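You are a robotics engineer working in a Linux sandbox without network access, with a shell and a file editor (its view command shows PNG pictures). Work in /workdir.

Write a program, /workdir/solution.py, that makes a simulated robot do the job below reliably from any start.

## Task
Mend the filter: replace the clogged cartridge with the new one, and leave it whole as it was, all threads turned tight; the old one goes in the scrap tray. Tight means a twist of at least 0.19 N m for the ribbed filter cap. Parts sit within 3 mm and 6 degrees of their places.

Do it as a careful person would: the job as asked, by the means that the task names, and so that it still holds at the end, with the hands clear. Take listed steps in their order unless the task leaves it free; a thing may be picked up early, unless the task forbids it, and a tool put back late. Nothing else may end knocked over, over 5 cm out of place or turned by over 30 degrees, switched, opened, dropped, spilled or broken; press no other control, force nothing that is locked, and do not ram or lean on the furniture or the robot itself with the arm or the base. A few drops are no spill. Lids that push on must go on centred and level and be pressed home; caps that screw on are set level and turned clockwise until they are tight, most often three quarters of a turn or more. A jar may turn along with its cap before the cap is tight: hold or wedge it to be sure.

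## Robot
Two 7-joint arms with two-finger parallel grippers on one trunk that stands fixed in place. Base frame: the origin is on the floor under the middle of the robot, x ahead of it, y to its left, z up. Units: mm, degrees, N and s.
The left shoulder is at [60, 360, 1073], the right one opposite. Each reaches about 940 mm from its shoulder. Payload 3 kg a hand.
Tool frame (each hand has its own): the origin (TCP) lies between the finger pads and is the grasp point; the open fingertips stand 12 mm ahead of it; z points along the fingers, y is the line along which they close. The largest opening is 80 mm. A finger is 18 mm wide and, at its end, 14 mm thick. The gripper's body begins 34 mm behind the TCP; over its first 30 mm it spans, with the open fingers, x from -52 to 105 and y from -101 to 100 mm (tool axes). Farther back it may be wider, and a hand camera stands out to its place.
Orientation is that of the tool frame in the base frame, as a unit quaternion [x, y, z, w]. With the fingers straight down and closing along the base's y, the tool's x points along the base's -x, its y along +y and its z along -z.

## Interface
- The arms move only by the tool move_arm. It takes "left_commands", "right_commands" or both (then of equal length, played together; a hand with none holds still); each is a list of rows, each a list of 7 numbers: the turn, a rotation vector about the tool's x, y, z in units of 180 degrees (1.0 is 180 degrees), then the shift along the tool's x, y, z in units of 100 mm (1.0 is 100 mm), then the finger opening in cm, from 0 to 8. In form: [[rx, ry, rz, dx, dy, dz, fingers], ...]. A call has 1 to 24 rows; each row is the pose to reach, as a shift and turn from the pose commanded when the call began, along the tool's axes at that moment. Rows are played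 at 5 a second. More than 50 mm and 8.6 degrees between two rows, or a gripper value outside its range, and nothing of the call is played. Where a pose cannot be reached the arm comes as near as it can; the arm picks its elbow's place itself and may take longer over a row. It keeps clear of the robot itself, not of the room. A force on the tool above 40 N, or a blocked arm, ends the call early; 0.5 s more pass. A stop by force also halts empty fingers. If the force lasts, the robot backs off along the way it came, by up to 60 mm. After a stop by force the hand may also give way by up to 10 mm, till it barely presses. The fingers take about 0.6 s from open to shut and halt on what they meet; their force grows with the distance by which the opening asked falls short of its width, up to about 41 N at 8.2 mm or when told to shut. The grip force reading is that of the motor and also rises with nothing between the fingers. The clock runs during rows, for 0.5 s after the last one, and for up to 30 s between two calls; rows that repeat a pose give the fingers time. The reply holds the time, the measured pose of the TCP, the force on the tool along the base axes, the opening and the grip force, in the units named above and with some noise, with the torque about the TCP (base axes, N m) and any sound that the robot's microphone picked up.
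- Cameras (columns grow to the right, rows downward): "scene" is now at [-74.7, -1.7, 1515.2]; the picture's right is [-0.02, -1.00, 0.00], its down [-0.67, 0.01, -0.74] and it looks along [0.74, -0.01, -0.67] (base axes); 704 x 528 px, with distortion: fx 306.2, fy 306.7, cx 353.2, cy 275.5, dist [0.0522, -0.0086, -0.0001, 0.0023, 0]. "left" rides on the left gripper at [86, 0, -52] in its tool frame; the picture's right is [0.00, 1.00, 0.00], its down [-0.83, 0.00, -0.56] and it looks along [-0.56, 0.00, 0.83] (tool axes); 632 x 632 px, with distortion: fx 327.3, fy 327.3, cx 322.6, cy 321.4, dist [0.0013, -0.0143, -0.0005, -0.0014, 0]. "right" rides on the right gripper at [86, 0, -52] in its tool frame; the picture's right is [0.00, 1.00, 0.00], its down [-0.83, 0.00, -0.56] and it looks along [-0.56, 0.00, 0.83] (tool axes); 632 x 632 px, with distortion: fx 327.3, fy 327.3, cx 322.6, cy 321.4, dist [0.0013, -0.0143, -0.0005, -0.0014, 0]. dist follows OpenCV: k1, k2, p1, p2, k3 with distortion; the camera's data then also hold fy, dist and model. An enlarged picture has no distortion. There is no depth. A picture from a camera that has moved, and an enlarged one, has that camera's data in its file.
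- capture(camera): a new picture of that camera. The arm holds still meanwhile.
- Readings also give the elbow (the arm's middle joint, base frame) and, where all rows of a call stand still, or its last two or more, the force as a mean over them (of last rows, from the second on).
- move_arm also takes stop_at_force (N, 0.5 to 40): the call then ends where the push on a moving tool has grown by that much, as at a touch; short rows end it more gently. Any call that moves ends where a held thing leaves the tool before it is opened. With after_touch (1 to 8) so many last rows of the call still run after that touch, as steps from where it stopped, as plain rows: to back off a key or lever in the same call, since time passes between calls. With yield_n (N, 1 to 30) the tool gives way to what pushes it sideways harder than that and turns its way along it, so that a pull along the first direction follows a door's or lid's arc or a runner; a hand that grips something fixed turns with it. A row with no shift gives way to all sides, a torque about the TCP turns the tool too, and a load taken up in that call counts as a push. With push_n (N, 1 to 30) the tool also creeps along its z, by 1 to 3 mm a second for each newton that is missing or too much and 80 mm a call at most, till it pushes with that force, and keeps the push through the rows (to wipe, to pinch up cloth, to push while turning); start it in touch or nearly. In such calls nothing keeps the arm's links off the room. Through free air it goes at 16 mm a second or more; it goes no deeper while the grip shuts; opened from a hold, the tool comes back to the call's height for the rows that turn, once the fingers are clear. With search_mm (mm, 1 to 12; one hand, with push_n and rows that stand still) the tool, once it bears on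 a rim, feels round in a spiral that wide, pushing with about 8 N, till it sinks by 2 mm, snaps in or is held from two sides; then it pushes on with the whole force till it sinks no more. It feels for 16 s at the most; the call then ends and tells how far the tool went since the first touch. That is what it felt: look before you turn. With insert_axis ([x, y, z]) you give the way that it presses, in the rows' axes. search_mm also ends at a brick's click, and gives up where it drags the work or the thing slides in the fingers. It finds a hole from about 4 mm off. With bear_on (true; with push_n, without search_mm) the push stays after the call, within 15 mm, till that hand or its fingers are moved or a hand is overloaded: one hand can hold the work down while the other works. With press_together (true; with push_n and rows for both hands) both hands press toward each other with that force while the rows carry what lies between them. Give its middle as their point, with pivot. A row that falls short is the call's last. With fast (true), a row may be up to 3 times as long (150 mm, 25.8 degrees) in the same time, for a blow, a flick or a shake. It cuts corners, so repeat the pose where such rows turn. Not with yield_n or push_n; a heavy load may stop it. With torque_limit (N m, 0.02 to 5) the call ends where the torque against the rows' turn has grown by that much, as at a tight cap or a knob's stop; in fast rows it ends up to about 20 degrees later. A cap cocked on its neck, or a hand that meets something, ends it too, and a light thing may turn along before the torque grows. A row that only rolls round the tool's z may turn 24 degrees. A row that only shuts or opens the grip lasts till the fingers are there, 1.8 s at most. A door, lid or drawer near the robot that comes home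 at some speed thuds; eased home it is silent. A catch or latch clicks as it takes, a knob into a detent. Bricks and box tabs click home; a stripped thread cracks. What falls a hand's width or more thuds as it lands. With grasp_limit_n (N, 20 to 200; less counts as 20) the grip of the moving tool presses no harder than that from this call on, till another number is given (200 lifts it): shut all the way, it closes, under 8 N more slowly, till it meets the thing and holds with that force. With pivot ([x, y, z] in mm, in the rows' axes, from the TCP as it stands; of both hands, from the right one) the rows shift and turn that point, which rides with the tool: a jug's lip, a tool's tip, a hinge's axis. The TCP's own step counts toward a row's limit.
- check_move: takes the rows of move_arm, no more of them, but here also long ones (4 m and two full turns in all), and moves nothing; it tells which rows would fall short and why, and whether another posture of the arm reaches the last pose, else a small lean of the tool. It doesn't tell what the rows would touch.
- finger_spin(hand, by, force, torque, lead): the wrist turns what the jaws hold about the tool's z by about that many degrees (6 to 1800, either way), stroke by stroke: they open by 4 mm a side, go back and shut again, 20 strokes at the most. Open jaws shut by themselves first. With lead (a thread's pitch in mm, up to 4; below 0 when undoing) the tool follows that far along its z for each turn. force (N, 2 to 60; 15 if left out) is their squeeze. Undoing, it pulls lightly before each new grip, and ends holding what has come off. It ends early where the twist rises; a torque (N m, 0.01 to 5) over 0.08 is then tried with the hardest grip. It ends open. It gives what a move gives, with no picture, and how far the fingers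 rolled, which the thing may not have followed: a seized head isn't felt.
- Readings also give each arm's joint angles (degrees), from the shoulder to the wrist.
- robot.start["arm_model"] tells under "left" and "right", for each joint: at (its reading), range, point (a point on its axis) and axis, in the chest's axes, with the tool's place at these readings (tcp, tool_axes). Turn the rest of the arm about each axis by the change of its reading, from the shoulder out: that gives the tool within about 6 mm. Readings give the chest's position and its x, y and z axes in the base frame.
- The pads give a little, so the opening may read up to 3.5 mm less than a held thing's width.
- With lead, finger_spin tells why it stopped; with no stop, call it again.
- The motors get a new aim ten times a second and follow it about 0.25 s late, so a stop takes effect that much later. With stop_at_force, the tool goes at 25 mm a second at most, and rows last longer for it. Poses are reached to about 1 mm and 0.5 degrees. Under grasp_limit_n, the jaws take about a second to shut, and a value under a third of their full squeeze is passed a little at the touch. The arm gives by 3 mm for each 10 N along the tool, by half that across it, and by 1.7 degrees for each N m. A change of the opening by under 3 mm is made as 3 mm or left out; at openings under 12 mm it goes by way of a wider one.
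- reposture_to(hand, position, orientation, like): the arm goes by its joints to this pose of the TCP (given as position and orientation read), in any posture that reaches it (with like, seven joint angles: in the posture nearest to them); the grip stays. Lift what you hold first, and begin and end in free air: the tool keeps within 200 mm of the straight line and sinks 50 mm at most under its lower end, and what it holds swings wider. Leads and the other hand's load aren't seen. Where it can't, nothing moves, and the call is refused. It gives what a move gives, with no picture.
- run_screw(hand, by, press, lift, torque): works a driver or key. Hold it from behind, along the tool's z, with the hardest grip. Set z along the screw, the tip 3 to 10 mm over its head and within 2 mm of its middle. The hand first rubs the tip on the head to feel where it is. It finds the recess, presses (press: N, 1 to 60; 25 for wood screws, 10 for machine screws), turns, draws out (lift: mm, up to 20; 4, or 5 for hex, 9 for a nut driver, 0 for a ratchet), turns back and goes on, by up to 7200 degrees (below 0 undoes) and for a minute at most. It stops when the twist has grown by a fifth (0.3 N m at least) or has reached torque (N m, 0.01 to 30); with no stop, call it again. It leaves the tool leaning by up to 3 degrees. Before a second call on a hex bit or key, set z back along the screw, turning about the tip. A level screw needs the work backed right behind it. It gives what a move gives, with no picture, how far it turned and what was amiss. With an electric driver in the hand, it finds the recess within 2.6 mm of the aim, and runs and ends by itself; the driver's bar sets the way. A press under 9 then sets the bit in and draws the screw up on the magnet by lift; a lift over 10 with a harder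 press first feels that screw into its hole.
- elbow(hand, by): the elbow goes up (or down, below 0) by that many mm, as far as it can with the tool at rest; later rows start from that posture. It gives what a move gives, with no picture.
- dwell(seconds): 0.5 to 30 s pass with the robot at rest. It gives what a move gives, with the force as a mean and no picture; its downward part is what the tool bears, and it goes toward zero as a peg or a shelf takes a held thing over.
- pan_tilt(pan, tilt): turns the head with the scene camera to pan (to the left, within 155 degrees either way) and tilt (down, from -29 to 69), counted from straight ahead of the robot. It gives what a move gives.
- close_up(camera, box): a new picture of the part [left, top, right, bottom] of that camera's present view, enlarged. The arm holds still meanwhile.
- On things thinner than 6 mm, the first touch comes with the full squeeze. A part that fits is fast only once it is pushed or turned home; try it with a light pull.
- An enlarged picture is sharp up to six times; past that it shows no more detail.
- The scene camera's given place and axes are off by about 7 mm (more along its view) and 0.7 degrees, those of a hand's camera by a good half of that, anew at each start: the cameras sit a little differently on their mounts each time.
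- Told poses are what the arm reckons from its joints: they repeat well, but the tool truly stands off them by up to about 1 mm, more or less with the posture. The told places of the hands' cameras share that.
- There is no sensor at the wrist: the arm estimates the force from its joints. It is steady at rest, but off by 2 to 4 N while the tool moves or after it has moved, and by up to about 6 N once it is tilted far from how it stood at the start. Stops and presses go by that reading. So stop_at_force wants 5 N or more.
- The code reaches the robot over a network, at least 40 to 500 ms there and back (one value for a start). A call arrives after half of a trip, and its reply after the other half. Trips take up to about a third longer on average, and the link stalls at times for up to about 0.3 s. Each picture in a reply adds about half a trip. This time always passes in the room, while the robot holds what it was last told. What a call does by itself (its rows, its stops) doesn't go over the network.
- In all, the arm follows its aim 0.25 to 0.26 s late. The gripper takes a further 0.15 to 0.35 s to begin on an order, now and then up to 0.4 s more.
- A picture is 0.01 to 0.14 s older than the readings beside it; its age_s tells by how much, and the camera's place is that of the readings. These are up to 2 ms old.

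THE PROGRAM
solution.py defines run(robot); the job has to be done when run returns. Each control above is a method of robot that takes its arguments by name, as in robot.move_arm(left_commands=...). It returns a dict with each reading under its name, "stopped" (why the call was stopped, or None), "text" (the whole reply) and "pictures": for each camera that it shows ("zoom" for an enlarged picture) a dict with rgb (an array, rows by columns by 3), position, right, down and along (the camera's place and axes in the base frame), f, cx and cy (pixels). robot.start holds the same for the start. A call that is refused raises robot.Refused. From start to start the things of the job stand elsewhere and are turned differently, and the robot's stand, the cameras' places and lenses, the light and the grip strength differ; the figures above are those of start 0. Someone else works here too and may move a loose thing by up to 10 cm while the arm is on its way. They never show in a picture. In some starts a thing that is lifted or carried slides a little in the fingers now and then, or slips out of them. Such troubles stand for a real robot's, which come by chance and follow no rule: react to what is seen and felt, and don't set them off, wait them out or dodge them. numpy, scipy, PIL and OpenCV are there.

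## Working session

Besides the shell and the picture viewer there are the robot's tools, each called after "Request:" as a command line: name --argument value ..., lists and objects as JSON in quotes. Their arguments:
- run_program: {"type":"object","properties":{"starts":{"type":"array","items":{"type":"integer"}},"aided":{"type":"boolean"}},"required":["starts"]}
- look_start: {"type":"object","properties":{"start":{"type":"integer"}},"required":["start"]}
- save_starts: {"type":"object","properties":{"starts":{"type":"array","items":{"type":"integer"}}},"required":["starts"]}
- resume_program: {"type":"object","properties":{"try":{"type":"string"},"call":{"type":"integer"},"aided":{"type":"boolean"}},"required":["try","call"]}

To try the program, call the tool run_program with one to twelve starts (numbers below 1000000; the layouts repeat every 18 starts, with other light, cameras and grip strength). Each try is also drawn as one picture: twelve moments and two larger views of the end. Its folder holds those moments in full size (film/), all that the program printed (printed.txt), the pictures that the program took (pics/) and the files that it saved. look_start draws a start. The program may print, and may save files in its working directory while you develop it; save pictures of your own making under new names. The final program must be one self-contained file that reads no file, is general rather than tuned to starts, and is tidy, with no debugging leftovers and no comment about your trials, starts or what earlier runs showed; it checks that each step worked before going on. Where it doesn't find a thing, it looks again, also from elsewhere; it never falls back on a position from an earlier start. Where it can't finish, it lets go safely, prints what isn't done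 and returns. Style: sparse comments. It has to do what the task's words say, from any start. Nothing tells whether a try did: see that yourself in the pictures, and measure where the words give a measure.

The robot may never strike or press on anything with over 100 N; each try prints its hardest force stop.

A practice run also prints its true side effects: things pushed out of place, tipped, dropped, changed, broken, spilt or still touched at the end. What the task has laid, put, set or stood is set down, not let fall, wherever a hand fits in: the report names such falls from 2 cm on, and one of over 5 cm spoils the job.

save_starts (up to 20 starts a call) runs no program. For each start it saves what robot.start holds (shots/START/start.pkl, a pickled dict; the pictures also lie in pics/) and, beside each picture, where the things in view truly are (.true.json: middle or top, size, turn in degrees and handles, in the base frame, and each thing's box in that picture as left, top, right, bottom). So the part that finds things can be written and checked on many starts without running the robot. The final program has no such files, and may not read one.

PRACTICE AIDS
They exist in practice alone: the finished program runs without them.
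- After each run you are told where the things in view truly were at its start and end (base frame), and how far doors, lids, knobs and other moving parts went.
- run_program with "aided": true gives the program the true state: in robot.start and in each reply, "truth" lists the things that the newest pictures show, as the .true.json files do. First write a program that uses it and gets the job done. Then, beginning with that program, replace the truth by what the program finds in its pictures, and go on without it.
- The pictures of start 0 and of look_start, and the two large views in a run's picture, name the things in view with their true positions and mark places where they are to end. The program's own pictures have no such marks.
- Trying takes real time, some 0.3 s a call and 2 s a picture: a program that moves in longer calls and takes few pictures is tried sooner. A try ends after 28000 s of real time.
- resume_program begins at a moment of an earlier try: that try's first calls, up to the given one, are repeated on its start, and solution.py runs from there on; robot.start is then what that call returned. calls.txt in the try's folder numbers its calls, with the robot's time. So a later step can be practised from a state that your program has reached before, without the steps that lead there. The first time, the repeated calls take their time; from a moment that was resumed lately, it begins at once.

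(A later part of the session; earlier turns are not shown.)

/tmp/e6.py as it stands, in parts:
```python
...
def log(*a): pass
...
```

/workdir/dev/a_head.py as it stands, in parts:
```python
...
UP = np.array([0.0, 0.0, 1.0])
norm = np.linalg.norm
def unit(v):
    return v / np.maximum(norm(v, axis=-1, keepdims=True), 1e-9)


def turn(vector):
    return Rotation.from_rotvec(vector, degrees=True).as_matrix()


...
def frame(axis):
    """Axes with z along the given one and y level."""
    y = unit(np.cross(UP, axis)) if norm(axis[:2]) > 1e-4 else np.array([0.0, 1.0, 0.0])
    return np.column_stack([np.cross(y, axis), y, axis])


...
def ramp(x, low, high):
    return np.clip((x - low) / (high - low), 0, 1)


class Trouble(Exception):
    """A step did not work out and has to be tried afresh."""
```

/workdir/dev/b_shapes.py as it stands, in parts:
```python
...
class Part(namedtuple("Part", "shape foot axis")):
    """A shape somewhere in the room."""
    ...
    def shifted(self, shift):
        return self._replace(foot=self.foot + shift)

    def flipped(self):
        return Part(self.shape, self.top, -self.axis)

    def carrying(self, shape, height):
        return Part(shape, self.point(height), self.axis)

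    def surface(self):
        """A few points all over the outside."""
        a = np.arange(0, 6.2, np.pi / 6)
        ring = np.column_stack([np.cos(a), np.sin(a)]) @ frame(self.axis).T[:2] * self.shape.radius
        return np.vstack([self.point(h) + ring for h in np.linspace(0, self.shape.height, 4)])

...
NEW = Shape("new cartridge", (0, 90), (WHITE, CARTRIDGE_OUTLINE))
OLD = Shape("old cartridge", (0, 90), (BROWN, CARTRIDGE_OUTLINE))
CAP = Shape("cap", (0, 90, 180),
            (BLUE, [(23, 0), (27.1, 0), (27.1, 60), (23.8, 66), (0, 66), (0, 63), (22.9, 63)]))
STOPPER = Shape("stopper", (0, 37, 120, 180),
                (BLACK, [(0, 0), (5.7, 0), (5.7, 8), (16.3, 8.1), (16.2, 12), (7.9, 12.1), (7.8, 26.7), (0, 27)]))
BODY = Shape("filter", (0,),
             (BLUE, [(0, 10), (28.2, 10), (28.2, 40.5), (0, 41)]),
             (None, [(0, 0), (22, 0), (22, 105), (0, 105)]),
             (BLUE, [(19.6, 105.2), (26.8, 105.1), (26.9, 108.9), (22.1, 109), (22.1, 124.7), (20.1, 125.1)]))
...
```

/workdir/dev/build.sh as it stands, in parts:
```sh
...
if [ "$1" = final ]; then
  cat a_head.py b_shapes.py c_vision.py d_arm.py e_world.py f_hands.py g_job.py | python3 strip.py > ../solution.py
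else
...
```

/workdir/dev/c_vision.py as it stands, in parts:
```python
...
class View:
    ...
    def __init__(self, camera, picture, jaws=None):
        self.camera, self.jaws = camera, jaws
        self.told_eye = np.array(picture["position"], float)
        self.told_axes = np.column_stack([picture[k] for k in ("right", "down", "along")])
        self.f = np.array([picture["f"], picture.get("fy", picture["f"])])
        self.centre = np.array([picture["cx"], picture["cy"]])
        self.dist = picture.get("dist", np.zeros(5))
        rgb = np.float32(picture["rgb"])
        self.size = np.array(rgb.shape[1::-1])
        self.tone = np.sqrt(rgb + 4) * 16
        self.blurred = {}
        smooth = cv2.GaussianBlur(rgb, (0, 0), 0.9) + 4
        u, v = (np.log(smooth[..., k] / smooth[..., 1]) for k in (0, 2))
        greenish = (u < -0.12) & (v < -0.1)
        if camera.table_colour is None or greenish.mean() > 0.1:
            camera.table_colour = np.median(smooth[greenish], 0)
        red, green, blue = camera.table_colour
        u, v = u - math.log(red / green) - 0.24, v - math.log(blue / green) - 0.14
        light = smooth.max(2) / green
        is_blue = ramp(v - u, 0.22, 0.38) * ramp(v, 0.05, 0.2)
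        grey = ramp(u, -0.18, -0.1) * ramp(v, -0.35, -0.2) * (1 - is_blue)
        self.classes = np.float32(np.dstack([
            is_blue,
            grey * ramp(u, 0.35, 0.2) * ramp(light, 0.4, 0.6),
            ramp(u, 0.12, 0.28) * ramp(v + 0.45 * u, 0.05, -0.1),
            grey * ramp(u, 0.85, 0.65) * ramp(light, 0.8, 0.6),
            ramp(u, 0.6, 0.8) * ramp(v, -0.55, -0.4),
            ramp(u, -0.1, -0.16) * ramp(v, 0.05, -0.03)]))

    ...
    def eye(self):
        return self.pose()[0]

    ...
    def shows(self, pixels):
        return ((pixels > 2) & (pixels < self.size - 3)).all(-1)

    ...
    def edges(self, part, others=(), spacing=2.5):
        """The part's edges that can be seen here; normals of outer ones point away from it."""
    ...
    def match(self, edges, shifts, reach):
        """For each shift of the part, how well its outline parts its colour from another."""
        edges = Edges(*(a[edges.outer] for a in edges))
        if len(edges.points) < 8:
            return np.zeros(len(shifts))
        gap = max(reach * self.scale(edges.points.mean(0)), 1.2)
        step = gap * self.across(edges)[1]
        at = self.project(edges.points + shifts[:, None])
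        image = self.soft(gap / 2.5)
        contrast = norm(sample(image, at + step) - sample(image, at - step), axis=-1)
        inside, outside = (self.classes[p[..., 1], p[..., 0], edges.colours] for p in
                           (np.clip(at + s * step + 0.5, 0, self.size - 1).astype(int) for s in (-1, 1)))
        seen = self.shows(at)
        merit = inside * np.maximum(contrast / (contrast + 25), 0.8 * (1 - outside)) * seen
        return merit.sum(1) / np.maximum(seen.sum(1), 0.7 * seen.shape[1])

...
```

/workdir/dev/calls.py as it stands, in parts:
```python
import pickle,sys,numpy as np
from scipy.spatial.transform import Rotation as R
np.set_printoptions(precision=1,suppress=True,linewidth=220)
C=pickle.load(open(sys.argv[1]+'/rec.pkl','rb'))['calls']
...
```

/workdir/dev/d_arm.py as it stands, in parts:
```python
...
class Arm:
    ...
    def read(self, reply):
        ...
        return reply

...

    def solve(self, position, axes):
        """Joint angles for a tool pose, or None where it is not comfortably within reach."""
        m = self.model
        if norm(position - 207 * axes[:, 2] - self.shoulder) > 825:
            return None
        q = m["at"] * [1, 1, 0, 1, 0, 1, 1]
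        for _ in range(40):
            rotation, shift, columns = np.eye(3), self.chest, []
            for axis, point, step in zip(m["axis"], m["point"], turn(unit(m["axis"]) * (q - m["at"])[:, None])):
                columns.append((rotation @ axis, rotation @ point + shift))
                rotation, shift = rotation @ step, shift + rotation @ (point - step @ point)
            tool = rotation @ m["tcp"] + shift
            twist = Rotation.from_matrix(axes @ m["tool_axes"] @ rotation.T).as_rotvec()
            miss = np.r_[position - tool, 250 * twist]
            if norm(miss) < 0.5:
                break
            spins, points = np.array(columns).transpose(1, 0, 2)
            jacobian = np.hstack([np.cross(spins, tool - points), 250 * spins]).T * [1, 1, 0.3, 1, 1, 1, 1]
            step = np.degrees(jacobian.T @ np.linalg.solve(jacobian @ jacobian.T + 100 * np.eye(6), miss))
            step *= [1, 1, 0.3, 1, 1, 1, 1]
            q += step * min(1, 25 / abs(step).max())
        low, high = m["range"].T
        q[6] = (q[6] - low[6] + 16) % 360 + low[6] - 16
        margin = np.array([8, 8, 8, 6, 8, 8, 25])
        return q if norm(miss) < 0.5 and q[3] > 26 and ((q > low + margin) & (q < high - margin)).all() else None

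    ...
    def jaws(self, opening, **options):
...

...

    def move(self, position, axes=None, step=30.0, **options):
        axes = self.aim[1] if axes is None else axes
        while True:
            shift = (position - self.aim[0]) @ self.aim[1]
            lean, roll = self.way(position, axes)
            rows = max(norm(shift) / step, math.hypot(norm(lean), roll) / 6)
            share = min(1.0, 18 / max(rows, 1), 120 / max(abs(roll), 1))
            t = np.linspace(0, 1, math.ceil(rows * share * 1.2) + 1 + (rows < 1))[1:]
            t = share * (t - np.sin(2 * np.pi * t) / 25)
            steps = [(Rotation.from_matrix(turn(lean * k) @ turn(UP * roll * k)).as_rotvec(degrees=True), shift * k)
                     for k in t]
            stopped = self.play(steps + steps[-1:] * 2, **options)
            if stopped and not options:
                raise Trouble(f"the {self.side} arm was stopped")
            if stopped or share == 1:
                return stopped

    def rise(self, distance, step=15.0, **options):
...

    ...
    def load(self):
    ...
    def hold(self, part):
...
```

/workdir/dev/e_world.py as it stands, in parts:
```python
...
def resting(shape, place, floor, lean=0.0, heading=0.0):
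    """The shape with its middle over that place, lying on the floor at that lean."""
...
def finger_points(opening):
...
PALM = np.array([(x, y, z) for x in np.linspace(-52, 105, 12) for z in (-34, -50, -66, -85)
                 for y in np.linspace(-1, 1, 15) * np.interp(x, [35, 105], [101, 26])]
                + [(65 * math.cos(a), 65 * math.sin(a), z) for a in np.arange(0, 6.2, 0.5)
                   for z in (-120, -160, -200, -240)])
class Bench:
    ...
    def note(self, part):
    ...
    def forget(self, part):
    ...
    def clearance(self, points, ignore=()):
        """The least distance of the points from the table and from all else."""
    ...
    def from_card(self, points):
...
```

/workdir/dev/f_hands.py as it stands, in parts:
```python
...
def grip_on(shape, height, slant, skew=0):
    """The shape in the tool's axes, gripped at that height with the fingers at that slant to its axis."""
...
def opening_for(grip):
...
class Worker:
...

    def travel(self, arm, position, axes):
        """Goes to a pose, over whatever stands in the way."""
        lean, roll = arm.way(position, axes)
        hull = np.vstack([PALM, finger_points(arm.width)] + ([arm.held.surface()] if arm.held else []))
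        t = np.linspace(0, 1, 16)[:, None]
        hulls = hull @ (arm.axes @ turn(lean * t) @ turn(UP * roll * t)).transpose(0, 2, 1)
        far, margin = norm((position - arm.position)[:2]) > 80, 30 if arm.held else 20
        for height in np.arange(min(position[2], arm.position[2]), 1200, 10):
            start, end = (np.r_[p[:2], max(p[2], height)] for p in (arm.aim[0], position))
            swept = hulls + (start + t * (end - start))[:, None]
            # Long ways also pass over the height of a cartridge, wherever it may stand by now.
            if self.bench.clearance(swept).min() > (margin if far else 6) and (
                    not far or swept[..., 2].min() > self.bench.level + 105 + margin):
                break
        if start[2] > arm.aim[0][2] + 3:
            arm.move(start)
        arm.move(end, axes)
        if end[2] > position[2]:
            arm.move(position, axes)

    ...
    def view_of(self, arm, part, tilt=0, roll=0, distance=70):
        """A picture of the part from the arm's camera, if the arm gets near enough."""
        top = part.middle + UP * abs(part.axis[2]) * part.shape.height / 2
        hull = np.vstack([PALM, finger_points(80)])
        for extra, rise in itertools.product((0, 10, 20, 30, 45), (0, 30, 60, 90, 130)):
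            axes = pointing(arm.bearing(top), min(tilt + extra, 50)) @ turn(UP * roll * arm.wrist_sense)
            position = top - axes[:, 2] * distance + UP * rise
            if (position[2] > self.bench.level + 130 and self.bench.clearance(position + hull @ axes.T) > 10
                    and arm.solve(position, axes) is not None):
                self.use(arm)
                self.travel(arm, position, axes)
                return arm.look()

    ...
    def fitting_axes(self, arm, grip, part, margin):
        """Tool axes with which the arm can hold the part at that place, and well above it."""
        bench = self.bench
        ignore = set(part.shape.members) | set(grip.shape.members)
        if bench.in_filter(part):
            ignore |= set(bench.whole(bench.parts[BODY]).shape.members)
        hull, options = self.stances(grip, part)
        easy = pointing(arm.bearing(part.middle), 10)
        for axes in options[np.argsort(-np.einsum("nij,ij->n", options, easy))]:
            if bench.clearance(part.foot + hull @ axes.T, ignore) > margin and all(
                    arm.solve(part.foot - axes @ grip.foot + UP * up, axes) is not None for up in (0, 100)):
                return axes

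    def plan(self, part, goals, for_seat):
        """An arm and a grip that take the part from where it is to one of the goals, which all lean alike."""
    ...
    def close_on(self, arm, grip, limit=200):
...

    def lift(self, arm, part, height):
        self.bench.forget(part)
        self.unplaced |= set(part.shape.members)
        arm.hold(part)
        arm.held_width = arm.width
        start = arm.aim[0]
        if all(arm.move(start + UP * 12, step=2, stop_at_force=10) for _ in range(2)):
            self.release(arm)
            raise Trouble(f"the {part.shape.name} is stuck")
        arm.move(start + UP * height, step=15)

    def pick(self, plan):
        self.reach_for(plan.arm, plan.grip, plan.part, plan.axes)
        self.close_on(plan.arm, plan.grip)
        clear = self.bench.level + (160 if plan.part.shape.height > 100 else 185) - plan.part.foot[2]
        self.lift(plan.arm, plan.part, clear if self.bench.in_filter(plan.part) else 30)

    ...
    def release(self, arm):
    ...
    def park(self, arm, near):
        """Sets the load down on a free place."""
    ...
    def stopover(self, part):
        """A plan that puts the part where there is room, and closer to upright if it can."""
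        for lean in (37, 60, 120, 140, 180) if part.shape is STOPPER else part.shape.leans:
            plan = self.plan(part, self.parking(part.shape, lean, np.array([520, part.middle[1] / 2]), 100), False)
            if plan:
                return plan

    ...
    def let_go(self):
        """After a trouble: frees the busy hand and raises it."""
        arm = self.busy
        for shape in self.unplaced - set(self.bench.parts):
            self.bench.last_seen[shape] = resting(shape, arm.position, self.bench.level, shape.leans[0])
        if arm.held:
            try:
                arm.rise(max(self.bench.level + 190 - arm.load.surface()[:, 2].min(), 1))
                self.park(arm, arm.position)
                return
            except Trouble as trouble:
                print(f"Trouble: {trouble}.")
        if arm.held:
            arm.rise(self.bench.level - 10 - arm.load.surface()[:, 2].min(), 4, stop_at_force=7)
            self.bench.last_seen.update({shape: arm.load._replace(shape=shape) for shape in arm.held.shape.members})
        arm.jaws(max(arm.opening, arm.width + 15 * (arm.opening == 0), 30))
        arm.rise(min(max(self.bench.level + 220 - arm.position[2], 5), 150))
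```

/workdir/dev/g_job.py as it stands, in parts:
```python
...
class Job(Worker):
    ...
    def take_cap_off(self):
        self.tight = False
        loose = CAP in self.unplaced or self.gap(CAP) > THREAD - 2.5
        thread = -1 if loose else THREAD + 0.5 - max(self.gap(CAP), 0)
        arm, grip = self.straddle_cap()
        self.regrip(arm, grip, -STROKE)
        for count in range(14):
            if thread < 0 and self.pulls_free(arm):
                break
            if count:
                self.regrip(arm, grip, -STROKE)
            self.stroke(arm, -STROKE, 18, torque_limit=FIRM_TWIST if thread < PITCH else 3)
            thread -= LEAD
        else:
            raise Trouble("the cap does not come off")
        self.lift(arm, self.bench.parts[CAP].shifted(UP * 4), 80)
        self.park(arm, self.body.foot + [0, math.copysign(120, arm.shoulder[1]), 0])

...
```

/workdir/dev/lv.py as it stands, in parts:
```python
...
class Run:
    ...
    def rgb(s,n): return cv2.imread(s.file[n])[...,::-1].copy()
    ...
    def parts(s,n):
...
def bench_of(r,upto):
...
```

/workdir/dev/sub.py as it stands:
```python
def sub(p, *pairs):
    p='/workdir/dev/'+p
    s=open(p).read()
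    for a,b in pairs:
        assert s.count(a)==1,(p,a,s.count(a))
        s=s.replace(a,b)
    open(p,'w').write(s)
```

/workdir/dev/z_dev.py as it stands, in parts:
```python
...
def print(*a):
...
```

```bash
cd /workdir/dev && python3 - <<'E'
exec(open('sub.py').read())
sub('c_vision.py',
("""            grey * ramp(u, 0.85, 0.65) * ramp(light, 0.8, 0.6),
""","""            np.maximum(grey * ramp(u, 0.85, 0.65) * ramp(light, 0.8, 0.6), ramp(smooth.mean(2) / green, 0.3, 0.2)),
"""),
("""        inside, outside = (self.classes[p[..., 1], p[..., 0], edges.colours] for p in
                           (np.clip(at + s * step + 0.5, 0, self.size - 1).astype(int) for s in (-1, 1)))
        seen = self.shows(at)
        merit = inside * np.maximum(contrast / (contrast + 25), 0.8 * (1 - outside)) * seen
""","""        pixels = (np.clip(at + s * step + 0.5, 0, self.size - 1).astype(int) for s in (-1.8, -1, 1))
        deep, inside, outside = (self.classes[p[..., 1], p[..., 0], edges.colours] for p in pixels)
        seen = self.shows(at)
        merit = np.maximum(deep, inside) * np.maximum(contrast / (contrast + 25), 0.8 * (1 - outside)) * seen
"""))
E
cd /workdir; python3 dev/calls.py runs/020_start114 186 191 | cut -c1-250; python3 dev/calls.py runs/020_start114 203 206 | cut -c1-250; python3 - <<'E'
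exec(open('/workdir/dev/lv.py').read())
r=Run('/workdir/runs/020_start114')
for n in (188,190,205):
    c=r.calls[n][2]; print(n,c['right_position'],c['right_elbow'],Rotation.from_quat(c['right_orientation']).as_matrix()[:,2],c['right_joint angles'])
b=bench_of(r,0); print(b.card.origin,b.card.axes[:,0])
print([ (t['name'],t.get('centre'),t.get('size')) for t in r.calls[0][2]['truth']])
print(r.calls[0][2]['arm_model']['right'])
ims=[cv2.resize(cv2.imread(f),(704,528)) for f in ('runs/020_start114/'+'film/'+sorted(os.listdir('runs/020_start114/film'))[9],'runs/020_start106/film/'+sorted(os.listdir('runs/020_start106/film'))[-1],'runs/020_start110/film/'+sorted(os.listdir('runs/020_start110/film'))[-1])]
ims.append(cv2.resize(r.rgb(189)[...,::-1],(704,528)))
cv2.imwrite('/tmp/m.png',np.vstack([np.hstack(ims[:2]),np.hstack(ims[2:])]))
E
```

```text
186 move_ r 24 [   2.2    4.7 -107.8   -9.    -0.2   21.8   75.5]  -> [853.3 -50.1 916.2] yaw 129.8 tilt 20 w 75.5 F [-0.5, -0.7, -0.2] Tz -0.08 [ 16  61  11  52 -18  49 -98] 
187 move_ r 13 [ -1.9   1.3 -54.1   0.7  -4.7  10.8  75.5]  -> [860.8 -46.4 907.9] yaw -177.7 tilt 20 w 75.5 F [-0.9, 0.1, -0.5] Tz -0.05 [  15   66   17   43  -27   53 -150] 
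188 move_ r 5 [  0.1  -0.    0.1 -23.9  -0.1  65.9  75.5]  -> [860.5 -47.2 837.1] yaw -177.9 tilt 20 w 75.5 F [-0.5, 0.3, -0.4] Tz -0.01 [  15   74   15   40  -27   49 -149] 
189 capture {'camera': 'right'}
190 move_ r 13 [  0.1  -0.    0.  -15.2  -0.3  42.2  75.5] {'stop_a': 9} -> [861.6 -45.6 798.4] yaw -177.8 tilt 20 w 75.5 F [-0.7, 0.0, -0.1] Tz 0.06 [  18   84   15   27  -26   51 -151] stopped in row 13 (right hand)
191 move_ r 2 [ 0.   0.   0.   0.   0.   0.  75.5]  -> [861.8 -45.9 798.5] yaw -177.8 tilt 20 w 75.5 F [-0.8, 0.2, 0.0] Tz 0.06 [  18   84   15   27  -26   51 -151] 
203 move_ r 5 [ -0.   -0.    0.1 -23.9  -0.2  65.7  75.5]  -> [860.6 -46.8 837.5] yaw -175.9 tilt 20 w 75.5 F [-1.1, -1.0, 0.0] Tz 0.01 [  14   74   19   40  -30   49 -150] 
204 capture {'camera': 'right'}
205 move_ r 13 [ -0.   -0.    0.1 -15.2   0.   42.3  75.5] {'stop_a': 9} -> [861.6 -46.3 798.6] yaw -176.0 tilt 20 w 75.5 F [-0.3, -0.5, -1.7] Tz -0.08 [  16   82   18   31  -29   49 -152] stopped in row 12 (right hand)
206 move_ r 2 [ 0.   0.   0.   0.   0.   0.  75.5]  -> [861.6 -46.4 798.6] yaw -176.0 tilt 20 w 75.5 F [-0.2, -0.4, -1.6] Tz -0.08 [  16   82   18   31  -29   49 -152] 
188 [860.5, -47.2, 837.1] [366.9, -249.0, 1084.1] [ 0.34  0.01 -0.94] [15.9, 74.0, 15.8, 40.5, -27.7, 49.4, -149.4]
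190 [861.6, -45.6, 798.4] [360.1, -238.8, 1026.1] [ 0.34  0.01 -0.94] [18.1, 84.2, 15.4, 27.2, -26.3, 51.4, -151.7]
205 [861.6, -46.3, 798.6] [364.2, -245.0, 1038.9] [ 0.34  0.03 -0.94] [16.2, 82.2, 18.6, 31.6, -29.8, 49.6, -152.2]
[ 949. -225.  741.] [ 1.   -0.07  0.  ]
[('washer filter body', [713.0, -41.0, 802.0], [160.0, 150.0, 125.0]), ('cartridge', [652.0, -262.0, 794.0], [34.0, 34.0, 108.0]), ('ribbed filter cap', [713.0, -41.0, 882.0], [54.0, 54.0, 66.0]), ('clogged cartridge', [713.0, -41.0, 837.0], [34.0, 34.0, 108.0]), ('scrap tray', None, [194.0, 144.0]), ('scrap tray', [720.0, 210.0, 757.0], [200.0, 150.0, 35.0])]
{'at': [8.08, -24.31, 7.0, 134.99, 3.08, 69.2, 13.36], 'range': [[-164.0, 164.0], [-99.0, 99.0], [-164.0, 164.0], [6.0, 174.0], [-164.0, 164.0], [-33.0, 179.0], [-209.0, 119.0]], 'point': [[60.0, -360.0, 0.0], [60.0, -360.0, 0.0], [-68.8, -378.3, 288.0], [3.7, -357.8, 321.7], [380.3, -263.8, 262.3], [380.3, -263.8, 262.3], [465.9, -243.4, 155.3]], 'axis': [[0.0, 0.0, 1.0], [-0.1406, 0.9901, 0.0], [-0.4076, -0.0579, 0.9113], [-0.2494, 0.9671, -0.0502], [0.9095, 0.2161, -0.3552], [-0.2312, 0.9729, 0.0001], [-0.0002, 0.0, -1.0]], 'slides': [False, False, False, False, False, False, False], 'tcp': [465.9, -243.4, 55.3], 'tool_axes': [[-1.0, -0.0002, 0.0002], [-0.0002, 1.0, 0.0], [-0.0002, 0.0, -1.0]]}
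```

View /tmp/m.png

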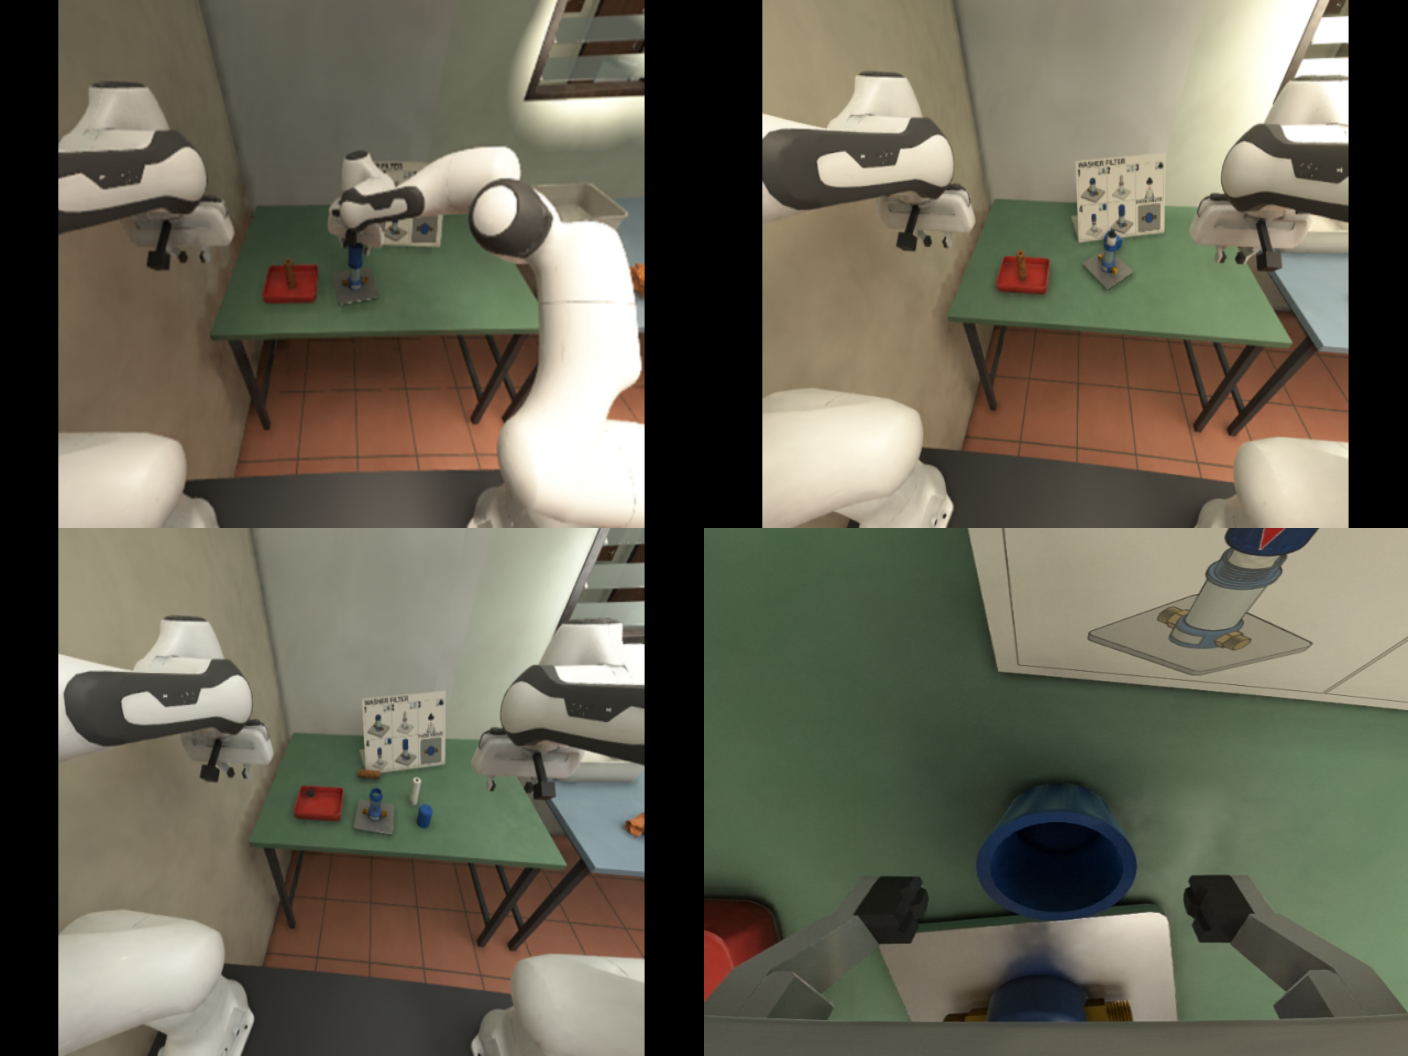

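```bash
cd /workdir && cat dev/slides.py; grep -H "held  " runs/01[89]_*/log.txt runs/020_*/log.txt | python3 -c "
import sys,re
for l in sys.stdin:
    v=[float(x) for x in l.rsplit('[',1)[1].strip(' ]\n').split()]
    if max(map(abs,v[1:]))>3.5: print(l.strip()[5:150])
"
```

```text
import pickle,sys,numpy as np
from scipy.spatial.transform import Rotation
np.set_printoptions(precision=1,suppress=True,linewidth=200)
N=('cartridge','clogged cartridge','ribbed filter cap','cartridge stopper')
for d in sys.argv[1:]:
    try: C=pickle.load(open(d+'/rec.pkl','rb'))['calls']
    except Exception: continue
    for side in ('left','right'):
        ref={}
        for i,(n,kw,r) in enumerate(C):
            if side+'_position' not in r: continue
            if side+'_commands' not in kw: continue
            if kw[side+'_commands'][-1][6]>0 or r[side+'_grip_force']<10: ref={}; continue
            p=np.array(r[side+'_position']); A=Rotation.from_quat(r[side+'_orientation']).as_matrix()
            for t in r.get('truth',[]):
                if t['name'] in N and 'centre' in t:
                    o=(np.array(t['centre'])-p)@A
                    w=r[side+'_grip_width']
                    kind={'ribbed filter cap':w>45,'cartridge stopper':w<20}.get(t['name'],25<w<40)
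                    if np.linalg.norm(o)<60 and kind:
                        tt=np.degrees(np.arccos(-A[2,2]))
                        if t['name'] in ref and (np.linalg.norm(o-ref[t['name']][0])>2.4):
                            print(d,i,side,t['name'],'moved',o-ref[t['name']][0],'tilt',ref[t['name']][1],'->',t['tilt'],'tool tilt %.0f'%tt,'z',p[2], (r['stopped'] or '')[:60])
                        ref[t['name']]=(o,t['tilt'])
019_start100/log.txt:137  321s held    new car [739.  26. 944.] 0* err [0.8 0.2 0.7] 0* [  0.64   0.88   0.3  -12.72]
020_start115/log.txt:110  230s held    old car+ [573. 315. 917.] 1* err [ 12.9 316.   80.1] 0* [ 0.2   1.65 -0.07 -6.53]
020_start115/log.txt:114  236s held    old car+ [790. 300. 913.] 1* err [230.5 301.2  75.8] 0* [ 0.2   1.53  0.37 -6.65]
```

```bash
cd /workdir && python3 dev/slides.py runs/01[4-9]_* runs/020_* | cut -c1-200; grep -n "old car" runs/018_start26/log.txt | cut -c1-150 | head
```

```text
runs/016_start2 123 right cartridge moved [ 0.5 -0.1 10.2] tilt 0 -> 0 tool tilt 0 z 849.6 
runs/018_start26 128 left clogged cartridge moved [-1.3  0.7 11.9] tilt 0 -> 0 tool tilt 1 z 892.6 
runs/018_start26 99 right ribbed filter cap moved [2.6 0.5 2. ] tilt 0 -> 0 tool tilt 0 z 909.4 
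runs/019_start100 133 right cartridge moved [ 6.6  0.  10.3] tilt 0 -> 0 tool tilt 30 z 853.2 
runs/019_start104 66 right ribbed filter cap moved [-1.3 -1.9 -0.9] tilt 0 -> 0 tool tilt 0 z 906.2 
runs/020_start112 160 right cartridge moved [-0.3  0.1 11.9] tilt 0 -> 0 tool tilt 0 z 849.7 
runs/020_start115 106 left clogged cartridge moved [ 0.8  0.3 12.1] tilt 0 -> 0 tool tilt 0 z 893.4 
46:123  298s seated  old car [658. -14. 837.] 1* err [0.8 0.3 0.5] 0* [ 0.35  0.39 -0.11  1.02  0.  ]
48:125  300s there   old car+ [658. -13. 837.] 0* err [0.9 1.  0.3] 0* [ 0.6  -0.14  0.37 -0.21]
50:133  319s held    old car+ [624. 215. 923.] 0* err [-0.1 -0.1 10.9] 1* [ 0.48  1.24 -1.03 -0.74]
51:133  319s slid    old car+ [625. 214. 911.] 0* err [ 1.2 -0.6 -1.3] 1* [  0.67   2.8   -1.46 -13.02]
53:135  322s held    old car+ [623. 215. 823.] 0* err [ 1.9 -0.7 -0.5] 0* [ 0.67 -0.02  0.01 -0.08]
54:135  322s slid    old car+ [623. 215. 823.] 0* err [ 1.8 -0.7 -0.5] 0* [ 0.67 -0.09  0.03 -0.07]
56:138  329s lowered old car+ [623. 215. 798.] 0* err [ 1.9  0.  -0.4] 0* [ 0.48  0.25 -0.98]
57:141  333s there   old car+ [622. 215. 797.] 0* err [ 1.2 -0.7 -0.5] 0* [ 0.72 -0.79 -0.02 -0.09]
74:178  426s first   old car+ [621. 214. 797.] 0* err [ 0.5 -1.6 -0.8] 0* [0.68]
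75:180  431s study   old car+ [622. 215. 799.] 0* err [ 0.7 -0.5  0.5] 0* [0.65 0.64]/workdir/dev/slides.py:21: RuntimeWarning: invalid value encountered in arccos
  tt=np.degrees(np.arccos(-A[2,2]))
```

```bash
cd /workdir/dev && cat /tmp/e6.py; python3 - <<'E'
exec(open('sub.py').read())
sub('d_arm.py',
('''    def solve(self, position, axes):
        """Joint angles for a tool pose, or None where it is not comfortably within reach."""
''','''    def links(self, joints):
        """The joints' axes and points, and the tool's pose, at those angles."""
        m, rotation, shift, lines = self.model, np.eye(3), self.chest, []
        for axis, point, step in zip(m["axis"], m["point"], turn(unit(m["axis"]) * (joints - m["at"])[:, None])):
            lines.append((rotation @ axis, rotation @ point + shift))
            rotation, shift = rotation @ step, shift + rotation @ (point - step @ point)
        return *np.swapaxes(lines, 0, 1), rotation @ m["tcp"] + shift, rotation @ m["tool_axes"].T

    def forearm(self, joints):
        spins, points, _, _ = self.links(joints)
        return points[4] - np.arange(0, 400, 40)[:, None] * spins[4]

    def solve(self, position, axes):
        """Joint angles for a tool pose, or None where it is not comfortably within reach."""
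'''),
('''            rotation, shift, columns = np.eye(3), self.chest, []
            for axis, point, step in zip(m["axis"], m["point"], turn(unit(m["axis"]) * (q - m["at"])[:, None])):
                columns.append((rotation @ axis, rotation @ point + shift))
                rotation, shift = rotation @ step, shift + rotation @ (point - step @ point)
            tool = rotation @ m["tcp"] + shift
            twist = Rotation.from_matrix(axes @ m["tool_axes"] @ rotation.T).as_rotvec()
            miss = np.r_[position - tool, 250 * twist]
            if norm(miss) < 0.5:
                break
            spins, points = np.array(columns).transpose(1, 0, 2)
''','''            spins, points, tool, tool_axes = self.links(q)
            miss = np.r_[position - tool, 250 * Rotation.from_matrix(axes @ tool_axes.T).as_rotvec()]
            if norm(miss) < 0.5:
                break
'''),
('''    def move(self, position, axes=None, step=30.0, **options):
        axes = self.aim[1] if axes is None else axes
''','''    def move(self, position, axes=None, step=None, **options):
        """Goes straight to a pose by that many mm a row; by default, more gently with a load."""
        axes, step = self.aim[1] if axes is None else axes, step or (15 if self.held else 30)
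'''))
sub('f_hands.py',
('''    def travel(self, arm, position, axes):''','''    def reaches(self, arm, position, axes):
        joints = arm.solve(position, axes)
        return joints is not None and self.bench.clearance(arm.forearm(joints)) > 70

    def travel(self, arm, position, axes):'''),
('''                    and arm.solve(position, axes) is not None):''','''                    and self.reaches(arm, position, axes)):'''),
('''arm.solve(part.foot - axes @ grip.foot + UP * up, axes) is not None for up in (0, 100)):''','''self.reaches(arm, part.foot - axes @ grip.foot + UP * up, axes) for up in (0, 100)):'''),
('''    def lift(self, arm, part, height):
        self.bench.forget(part)
        self.unplaced |= set(part.shape.members)
        arm.hold(part)
        arm.held_width = arm.width
        start = arm.aim[0]
        if all(arm.move(start + UP * 12, step=2, stop_at_force=10) for _ in range(2)):
            self.release(arm)
            raise Trouble(f"the {part.shape.name} is stuck")
        arm.move(start + UP * height, step=15)
''','''    def lift(self, arm, grip, part, height):
        self.bench.forget(part)
        self.unplaced |= set(part.shape.members)
        start = arm.aim[0]
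        for spare in (2, 1, 0):
            arm.hold(part)
            arm.held_width = arm.width
            if all(arm.move(start + UP * 12, step=2, stop_at_force=10) for _ in range(2)):
                self.release(arm)
                raise Trouble(f"the {part.shape.name} is stuck")
            if arm.width > arm.held_width - 0.35 or not spare:
                break
            # The opening shrinks when a part slides toward the fingertips: grip it afresh.
            log("SLID", None, [arm.held_width, arm.width])
            arm.move(start, step=2, stop_at_force=6)
            arm.jaws(opening_for(grip))
            arm.move(start)
            self.close_on(arm, grip)
        arm.move(start + UP * height)
'''),
("self.lift(plan.arm, plan.part, clear if","self.lift(plan.arm, plan.grip, plan.part, clear if"),
('''        arm = self.busy
        for shape in self.unplaced - set(self.bench.parts):
            self.bench.last_seen[shape] = resting(shape, arm.position, self.bench.level, shape.leans[0])
        if arm.held:
            try:
                arm.rise(max(self.bench.level + 190 - arm.load.surface()[:, 2].min(), 1))
                self.park(arm, arm.position)
                return
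            except Trouble as trouble:
                print(f"Trouble: {trouble}.")
        if arm.held:
            arm.rise(self.bench.level - 10 - arm.load.surface()[:, 2].min(), 4, stop_at_force=7)
            self.bench.last_seen.update({shape: arm.load._replace(shape=shape) for shape in arm.held.shape.members})
        arm.jaws(max(arm.opening, arm.width + 15 * (arm.opening == 0), 30))
        arm.rise(min(max(self.bench.level + 220 - arm.position[2], 5), 150))
''','''        arm, bench = self.busy, self.bench
        if arm.held:
            try:
                arm.rise(max(bench.level + 190 - arm.load.surface()[:, 2].min(), 1))
                self.park(arm, arm.position)
                return
            except Trouble as trouble:
                print(f"Trouble: {trouble}.")
        if arm.held:
            arm.rise(bench.level + 10 - arm.position[2], 4, stop_at_force=7)
        for shape in self.unplaced - set(bench.parts):
            bench.last_seen[shape] = resting(shape, arm.position, bench.level)
        arm.jaws(max(arm.opening, arm.width + 15 * (arm.opening == 0), 30))
        arm.rise(min(max(bench.level + 220 - arm.position[2], 5), 150))
'''))
sub('g_job.py',("self.lift(arm, self.bench.parts[CAP].shifted(UP * 4), 80)","self.lift(arm, grip, self.bench.parts[CAP].shifted(UP * 4), 80)"))
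E
cat > /tmp/a4.py <<'E'
exec(open('/workdir/dev/lv.py').read())
r=Run('/workdir/runs/020_start114')
class Rb: start=r.calls[0][2]
a=Arm(Rb,'right'); b=bench_of(r,0)
body=Part(BODY,np.array([713.,-41,740]),UP); b.note(body); b.note(body.carrying(NEW,43)); b.note(body.carrying(STOPPER,143))
for n in (188,190,205):
    c=r.calls[n][2]; q=np.array(c['right_joint angles']); print(a.links(q)[2],c['right_position'],a.forearm(q)[[0,-1]],b.clearance(a.forearm(q)),[b.clearance(p[None]).round() for p in a.forearm(q)])
    s=a.solve(np.array(c['right_position']),Rotation.from_quat(c['right_orientation']).as_matrix()); print(s, s is not None and b.clearance(a.forearm(s)))
E
python3 /tmp/a4.py
```

```text
exec(open('/workdir/dev/lv.py').read())
for f in ('f_hands','g_job'): exec(open(f'/workdir/dev/{f}.py').read())
import types
rng=np.random.default_rng(int(sys.argv[2])); shape={'s':STOPPER,'n':NEW,'c':CAP,'o':OLD}[sys.argv[1]]
def log(*a): pass
for d in ['019_start100','019_start102','019_start104','018_start7']:
    r=Run('/workdir/runs/'+d); job=Job(types.SimpleNamespace(start=r.calls[0][2])); job.bench=b=bench_of(r,0)
    T={t['name']:np.array(t['centre']) for t in r.calls[0][2]['truth'] if 'centre' in t}
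    b.parts={}; body=b.note(resting(BODY,T['washer filter body'],741))
    if shape in (STOPPER,CAP): b.note(body.carrying(NEW,43))
    if shape is not OLD: b.note(resting(OLD,b.tray.origin,745))
    if shape is not CAP: b.note(resting(CAP,body.foot+[30,-150,0],741))
    goal=body.carrying(shape,SEATS[shape]); goals=[goal]
    if shape is OLD: goals=[resting(OLD,b.tray.origin,745,90,h) for h in (90,270)]
    n=0; keep=dict(b.parts)
    while n<8:
        place=body.foot+(b.tray.origin-body.foot)*rng.uniform(-.3,1.1)+np.r_[rng.normal(0,60,2),0]
        lean=rng.choice(shape.leans[1:]); part=resting(shape,place,741+4*b.in_tray(place),lean,rng.uniform(0,360))
        b.parts.pop(shape,None)
        if b.distance(part.point(np.linspace(0,shape.height,5)[:,None])+UP*8)<shape.radius*.8 : continue
        n+=1; t0=time.time(); s='%s %s lean %d tray %d dbody %d dold %d:'%(d[-8:],np.int32(part.middle),lean,b.in_tray(place),norm((part.middle-body.foot)[:2]),norm((part.middle-b.tray.origin)[:2]))
        for _ in range(5):
            b.note(part)
            plan=job.plan(part,goals,goals[0].lean<45)
            if plan: s+=' DIRECT %s slant %d tilt %d'%(plan.arm.side,angle(-plan.grip.axis,UP),angle(-plan.axes[:,2],UP)); break
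            plan=next(filter(None,map(job.stopover,[part]+[o for o in b.others(part) if not b.in_filter(o) and norm((o.middle-part.middle)[:2])<150])),None)
            if plan and plan.part.shape is not shape:
                s+=' move %s'%plan.part.shape.name; b.note(plan.goal); continue
            if not plan: s+=' NONE'; break
            s+=' via %d (skew %d %s slant %d tilts %d %d)'%(plan.goal.lean,np.degrees(np.arctan2(plan.grip.axis[1],abs(plan.grip.axis[0]))),plan.arm.side[0],angle(-plan.grip.axis,UP),angle(-plan.axes[:,2],UP),angle(-plan.goal_axes[:,2],UP))
            g=plan.goal; l=min(shape.leans,key=lambda l:abs(l-g.lean)); part=resting(shape,g.middle,741,l,math.degrees(math.atan2(g.axis[1],g.axis[0])))
        b.parts=dict(keep); print(s,'%.0fs'%(time.time()-t0),flush=True)
[860.1  -46.09 837.5 ] [860.5, -47.2, 837.1] [[ 720.21  -95.63 1006.51]
 [ 424.91 -245.94 1147.27]] 104.0151330498413 [np.float64(104.0), np.float64(127.0), np.float64(156.0), np.float64(189.0), np.float64(224.0), np.float64(260.0), np.float64(297.0), np.float64(335.0), np.float64(374.0), np.float64(410.0)]
[  24.6    72.7    -5.12   41.91   -3.67   47.06 -156.27] 99.09222029117858
[861.51 -45.21 798.61] [861.6, -45.6, 798.4] [[ 719.33  -92.8   966.25]
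 [ 414.86 -238.3  1091.69]] 66.72246136778675 [np.float64(67.0), np.float64(90.0), np.float64(122.0), np.float64(156.0), np.float64(193.0), np.float64(231.0), np.float64(269.0), np.float64(308.0), np.float64(341.0), np.float64(355.0)]
[  24.55   80.97   -6.21   32.57   -1.81   47.74 -156.62] 62.15584764950761
[861.3  -45.77 798.28] [861.6, -46.3, 798.6] [[ 720.32  -97.15  965.82]
 [ 422.06 -246.46 1101.3 ]] 68.86595132861372 [np.float64(69.0), np.float64(93.0), np.float64(125.0), np.float64(160.0), np.float64(197.0), np.float64(235.0), np.float64(273.0), np.float64(312.0), np.float64(349.0), np.float64(364.0)]
[  24.44   79.94   -6.     34.5    -1.23   46.58 -158.88] 62.926408967580784
```

```bash
cd /workdir/dev && sed -i 's/arm.forearm(joints)) > 70/arm.forearm(joints)) > 82/' f_hands.py && cat > /tmp/a5.py <<'E'
exec(open('/workdir/dev/lv.py').read())
for f in ('f_hands','g_job'): exec(open(f'/workdir/dev/{f}.py').read())
import types
def log(*a): pass
for d,shape in (('020_start106',CAP),('020_start110',OLD)):
    r=Run('/workdir/runs/'+d); job=Job(types.SimpleNamespace(start=r.calls[0][2])); job.bench=b=bench_of(r,0)
    T={t['name']:np.array(t['centre']) for t in r.calls[0][2]['truth'] if 'centre' in t}
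    b.parts={}; body=b.note(resting(BODY,T['washer filter body'],741))
    if shape is CAP: b.note(body.carrying(NEW,43)); b.note(body.carrying(STOPPER,143))
    n=[l[1] for l in r.logged if l[0]=='study' and l[5][0][0]==shape.name][-1]
    part=b.note(r.parts(n)[-1][1]); print(part.middle,part.axis,'card',b.card.origin,b.card.axes[:,0],b.from_card(part.middle),body.foot)
    t=time.time(); p=job.stopover(part); print(p and (p.arm.side,p.grip.foot,p.grip.axis,p.axes[:,2],p.goal.middle,p.goal.lean),time.time()-t)
E
python3 /tmp/a5.py
```

```text
[ 931.13 -169.93  769.98] [-0.77 -0.64  0.  ] card [ 988. -216.  741.] [0.97 0.22 0.  ] 53.28163190987135 [ 790. -137.  741.]
None 0.3005940914154053
[913.1   -3.17 758.74] [ 0.06  1.   -0.01] card [ 973. -192.  741.] [0.97 0.24 0.  ] 19.10942611010403 [676. -34. 741.]
None 0.15784001350402832
```

```bash
cd /workdir/dev && cat >> /tmp/a5.py <<'E'
    res=[]
    for arm in job.arms:
      for part_ in (part,part.flipped()) if shape is OLD else (part,):
        grips=[(s,h,k,up,grip_on(shape,h,s,k).shifted(np.array([0,0,up]))) for s in range(30,151,10) for h in ((16,33,50) if shape is CAP else (54,80,97)) for k in (0,) for up in (0,7)]
        if shape is CAP: grips+=[(90,33,k,20,grip_on(shape,33,90,k).shifted(np.array([0,0,20]))) for k in (90,270)]
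        for s,h,k,up,grip in grips:
            hull = np.vstack([PALM, finger_points(80 if k else opening_for(grip))]) - grip.foot
            options = turn(np.arange(-180, 180, 5)[:, None] * part_.axis) @ frame(part_.axis) @ frame(grip.axis).T
            for axes in options[options[:,2,2]<-.2]:
                c=b.clearance(part_.foot+hull@axes.T,{shape})
                if c>0:
                    q=arm.solve(part_.foot-axes@grip.foot,axes)
                    if q is not None: res.append((round(min(c,b.clearance(arm.forearm(q))-79),1),arm.side,s,h,k,up,round(c,1),axes[:,2].round(2)))
    for x in sorted(res,key=lambda x:-x[0])[:8]: print('  ',x)
E
python3 /tmp/a5.py
```

```text
[ 931.13 -169.93  769.98] [-0.77 -0.64  0.  ] card [ 988. -216.  741.] [0.97 0.22 0.  ] 53.28163190987135 [ 790. -137.  741.]
None 0.3649768829345703
[913.1   -3.17 758.74] [ 0.06  1.   -0.01] card [ 973. -192.  741.] [0.97 0.24 0.  ] 19.10942611010403 [676. -34. 741.]
None 0.15870952606201172
```

```bash
cd /workdir/dev && python3 - <<'E'
exec(open('sub.py').read())
sub('f_hands.py',
("for lean in (37, 60, 120, 140, 180) if part.shape is STOPPER else part.shape.leans:","for lean in (37, 120, 140, 180) if part.shape is STOPPER else part.shape.leans:"))
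E
(timeout 500 python3 /tmp/e6.py s 1 > /tmp/s1.txt 2>&1 &); timeout 500 python3 /tmp/e6.py c 1 > /tmp/c1.txt 2>&1; sleep 20; cut -c1-210 /tmp/s1.txt; cut -c1-200 /tmp/c1.txt
```

```text
start100 [762 185 754] lean 180 tray 0 dbody 161 dold 195: NONE 13s
start100 [688 159 754] lean 180 tray 0 dbody 142 dold 203: via 140 (skew 0 r slant 159 tilts 20 19) via 119 (skew 0 r slant 100 tilts 19 19) via 119 (skew 0 r slant 100 tilts 19 19) via 119 (skew 0 r slant 100 
start100 [510 273 755] lean 37 tray 0 dbody 336 dold 189: DIRECT right slant 0 tilt 37 0s
start100 [812 329 755] lean 37 tray 0 dbody 312 dold 139: move old cartridge NONE 2s
start100 [612 184 754] lean 120 tray 0 dbody 201 dold 189: via 119 (skew 0 r slant 100 tilts 19 19) via 119 (skew 0 r slant 100 tilts 19 19) via 119 (skew 0 r slant 100 tilts 19 19) via 119 (skew 0 r slant 100 
start100 [701 147 754] lean 120 tray 0 dbody 127 dold 216: NONE 1s
start100 [715 135 754] lean 120 tray 0 dbody 111 dold 230: NONE 1s
start100 [762 185 774] lean 180 tray 0 dbody 161 dold 195: via 89 (skew 0 r slant 140 tilts 40 50) DIRECT right slant 70 tilt 19 0s
start100 [688 159 774] lean 180 tray 0 dbody 142 dold 203: via 89 (skew 0 r slant 140 tilts 40 50) DIRECT right slant 50 tilt 39 0s
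start100 [510 273 768] lean 90 tray 0 dbody 336 dold 189: DIRECT right slant 59 tilt 30 0s
start100 [812 329 768] lean 90 tray 0 dbody 312 dold 139: move old cartridge NONE 1s
start100 [612 184 768] lean 90 tray 0 dbody 201 dold 189: DIRECT right slant 59 tilt 29 0s
start100 [701 147 774] lean 180 tray 0 dbody 127 dold 216: via 180 (skew 0 r slant 150 tilts 29 29) via 89 (skew 0 r slant 109 tilts 70 19) DIRECT right slant 50 tilt 39 1s
start100 [715 135 774] lean 180 tray 0 dbody 111 dold 230: via 89 (skew 0 r slant 119 tilts 60 29) DIRECT right slant 50 tilt 39 0s
start100 [640 339 778] lean 180 tray 1 dbody 328 dold 43: move old cartridge NONE 3s
start102 [714 -38 768] lean 90 tray 0 dbody 128 dold 270: via 89 (skew 0 r slant 89 tilts 15 0) DIRECT right slant 39 tilt 49 0s
start102 [539  58 768] lean 90 tray 0 dbody 268 dold 177: DIRECT right slant 50 tilt 39 0s
start102 [711  68 774] lean 180 tray 0 dbody 234 dold 172: via 89 (skew 0 r slant 109 tilts 70 19) DIRECT right slant 70 tilt 19 0s
start102 [634 -18 768] lean 90 tray 0 dbody 156 dold 233: DIRECT right slant 70 tilt 19 0s
start102 [750 -22 774] lean 180 tray 0 dbody 155 dold 269: via 89 (skew 0 r slant 109 tilts 70 19) DIRECT right slant 70 tilt 19 0s
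start102 [669 198 778] lean 180 tray 1 dbody 364 dold 49: move old cartridge via 180 (skew 0 r slant 150 tilts 29 29) via 89 (skew 0 r slant 109 tilts 70 19) DIRECT right slant 50 tilt 39 3s
start102 [ 825 -266  774] lean 180 tray 0 dbody 170 dold 522: via 89 (skew 0 r slant 109 tilts 70 19) DIRECT right slant 70 tilt 19 0s
start102 [640  40 768] lean 90 tray 0 dbody 210 dold 175: DIRECT right slant 50 tilt 39 0s
start104 [773  59 768] lean 90 tray 0 dbody 118 dold 271: NONE 0s
start104 [674 174 774] lean 180 tray 0 dbody 124 dold 137: move old cartridge NONE 3s
start104 [792 224 774] lean 180 tray 0 dbody 219 dold 148: via 180 (skew 0 l slant 170 tilts 9 9) via 180 (skew 0 l slant 170 tilts 9 9) via 89 (skew 0 r slant 109 tilts 70 19) DIRECT right slant 39 t
start104 [667 183 774] lean 180 tray 0 dbody 131 dold 129: move old cartridge NONE 3s
start104 [645 143 768] lean 90 tray 0 dbody 91 dold 171: NONE 0s
start104 [850 158 768] lean 90 tray 0 dbody 223 dold 235: via 89 (skew 0 l slant 89 tilts 14 0) DIRECT right slant 39 tilt 49 0s
start104 [649 -99 768] lean 90 tray 0 dbody 151 dold 412: DIRECT right slant 39 tilt 49 0s
start104 [549  58 768] lean 90 tray 0 dbody 105 dold 282: DIRECT right slant 50 tilt 39 0s
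8_start7 [501 -98 768] lean 90 tray 0 dbody 113 dold 419: DIRECT right slant 70 tilt 19 0s
8_start7 [597 277 778] lean 180 tray 1 dbody 281 dold 43: via 89 (skew 0 r slant 140 tilts 39 50) DIRECT right slant 50 tilt 39 0s
8_start7 [500 170 774] lean 180 tray 0 dbody 181 dold 162: via 89 (skew 0 r slant 140 tilts 39 50) DIRECT right slant 39 tilt 49 0s
8_start7 [654  74 768] lean 90 tray 0 dbody 121 dold 253: via 89 (skew 0 r slant 80 tilts 10 10) DIRECT right slant 39 tilt 49 0s
8_start7 [614 136 774] lean 180 tray 0 dbody 148 dold 182: via 89 (skew 0 r slant 140 tilts 40 50) DIRECT right slant 70 tilt 19 1s
8_start7 [683 -14 774] lean 180 tray 0 dbody 123 dold 346: via 89 (skew 0 r slant 140 tilts 40 50) DIRECT right slant 50 tilt 39 0s
8_start7 [ 627 -138  768] lean 90 tray 0 dbody 153 dold 456: DIRECT right slant 59 tilt 29 0s
8_start7 [521 142 774] lean 180 tray 0 dbody 148 dold 180: via 180 (skew 0 r slant 140 tilts 40 39) via 89 (skew 0 r slant 109 tilts 70 19) DIRECT right slant 39 tilt 49 1s
```

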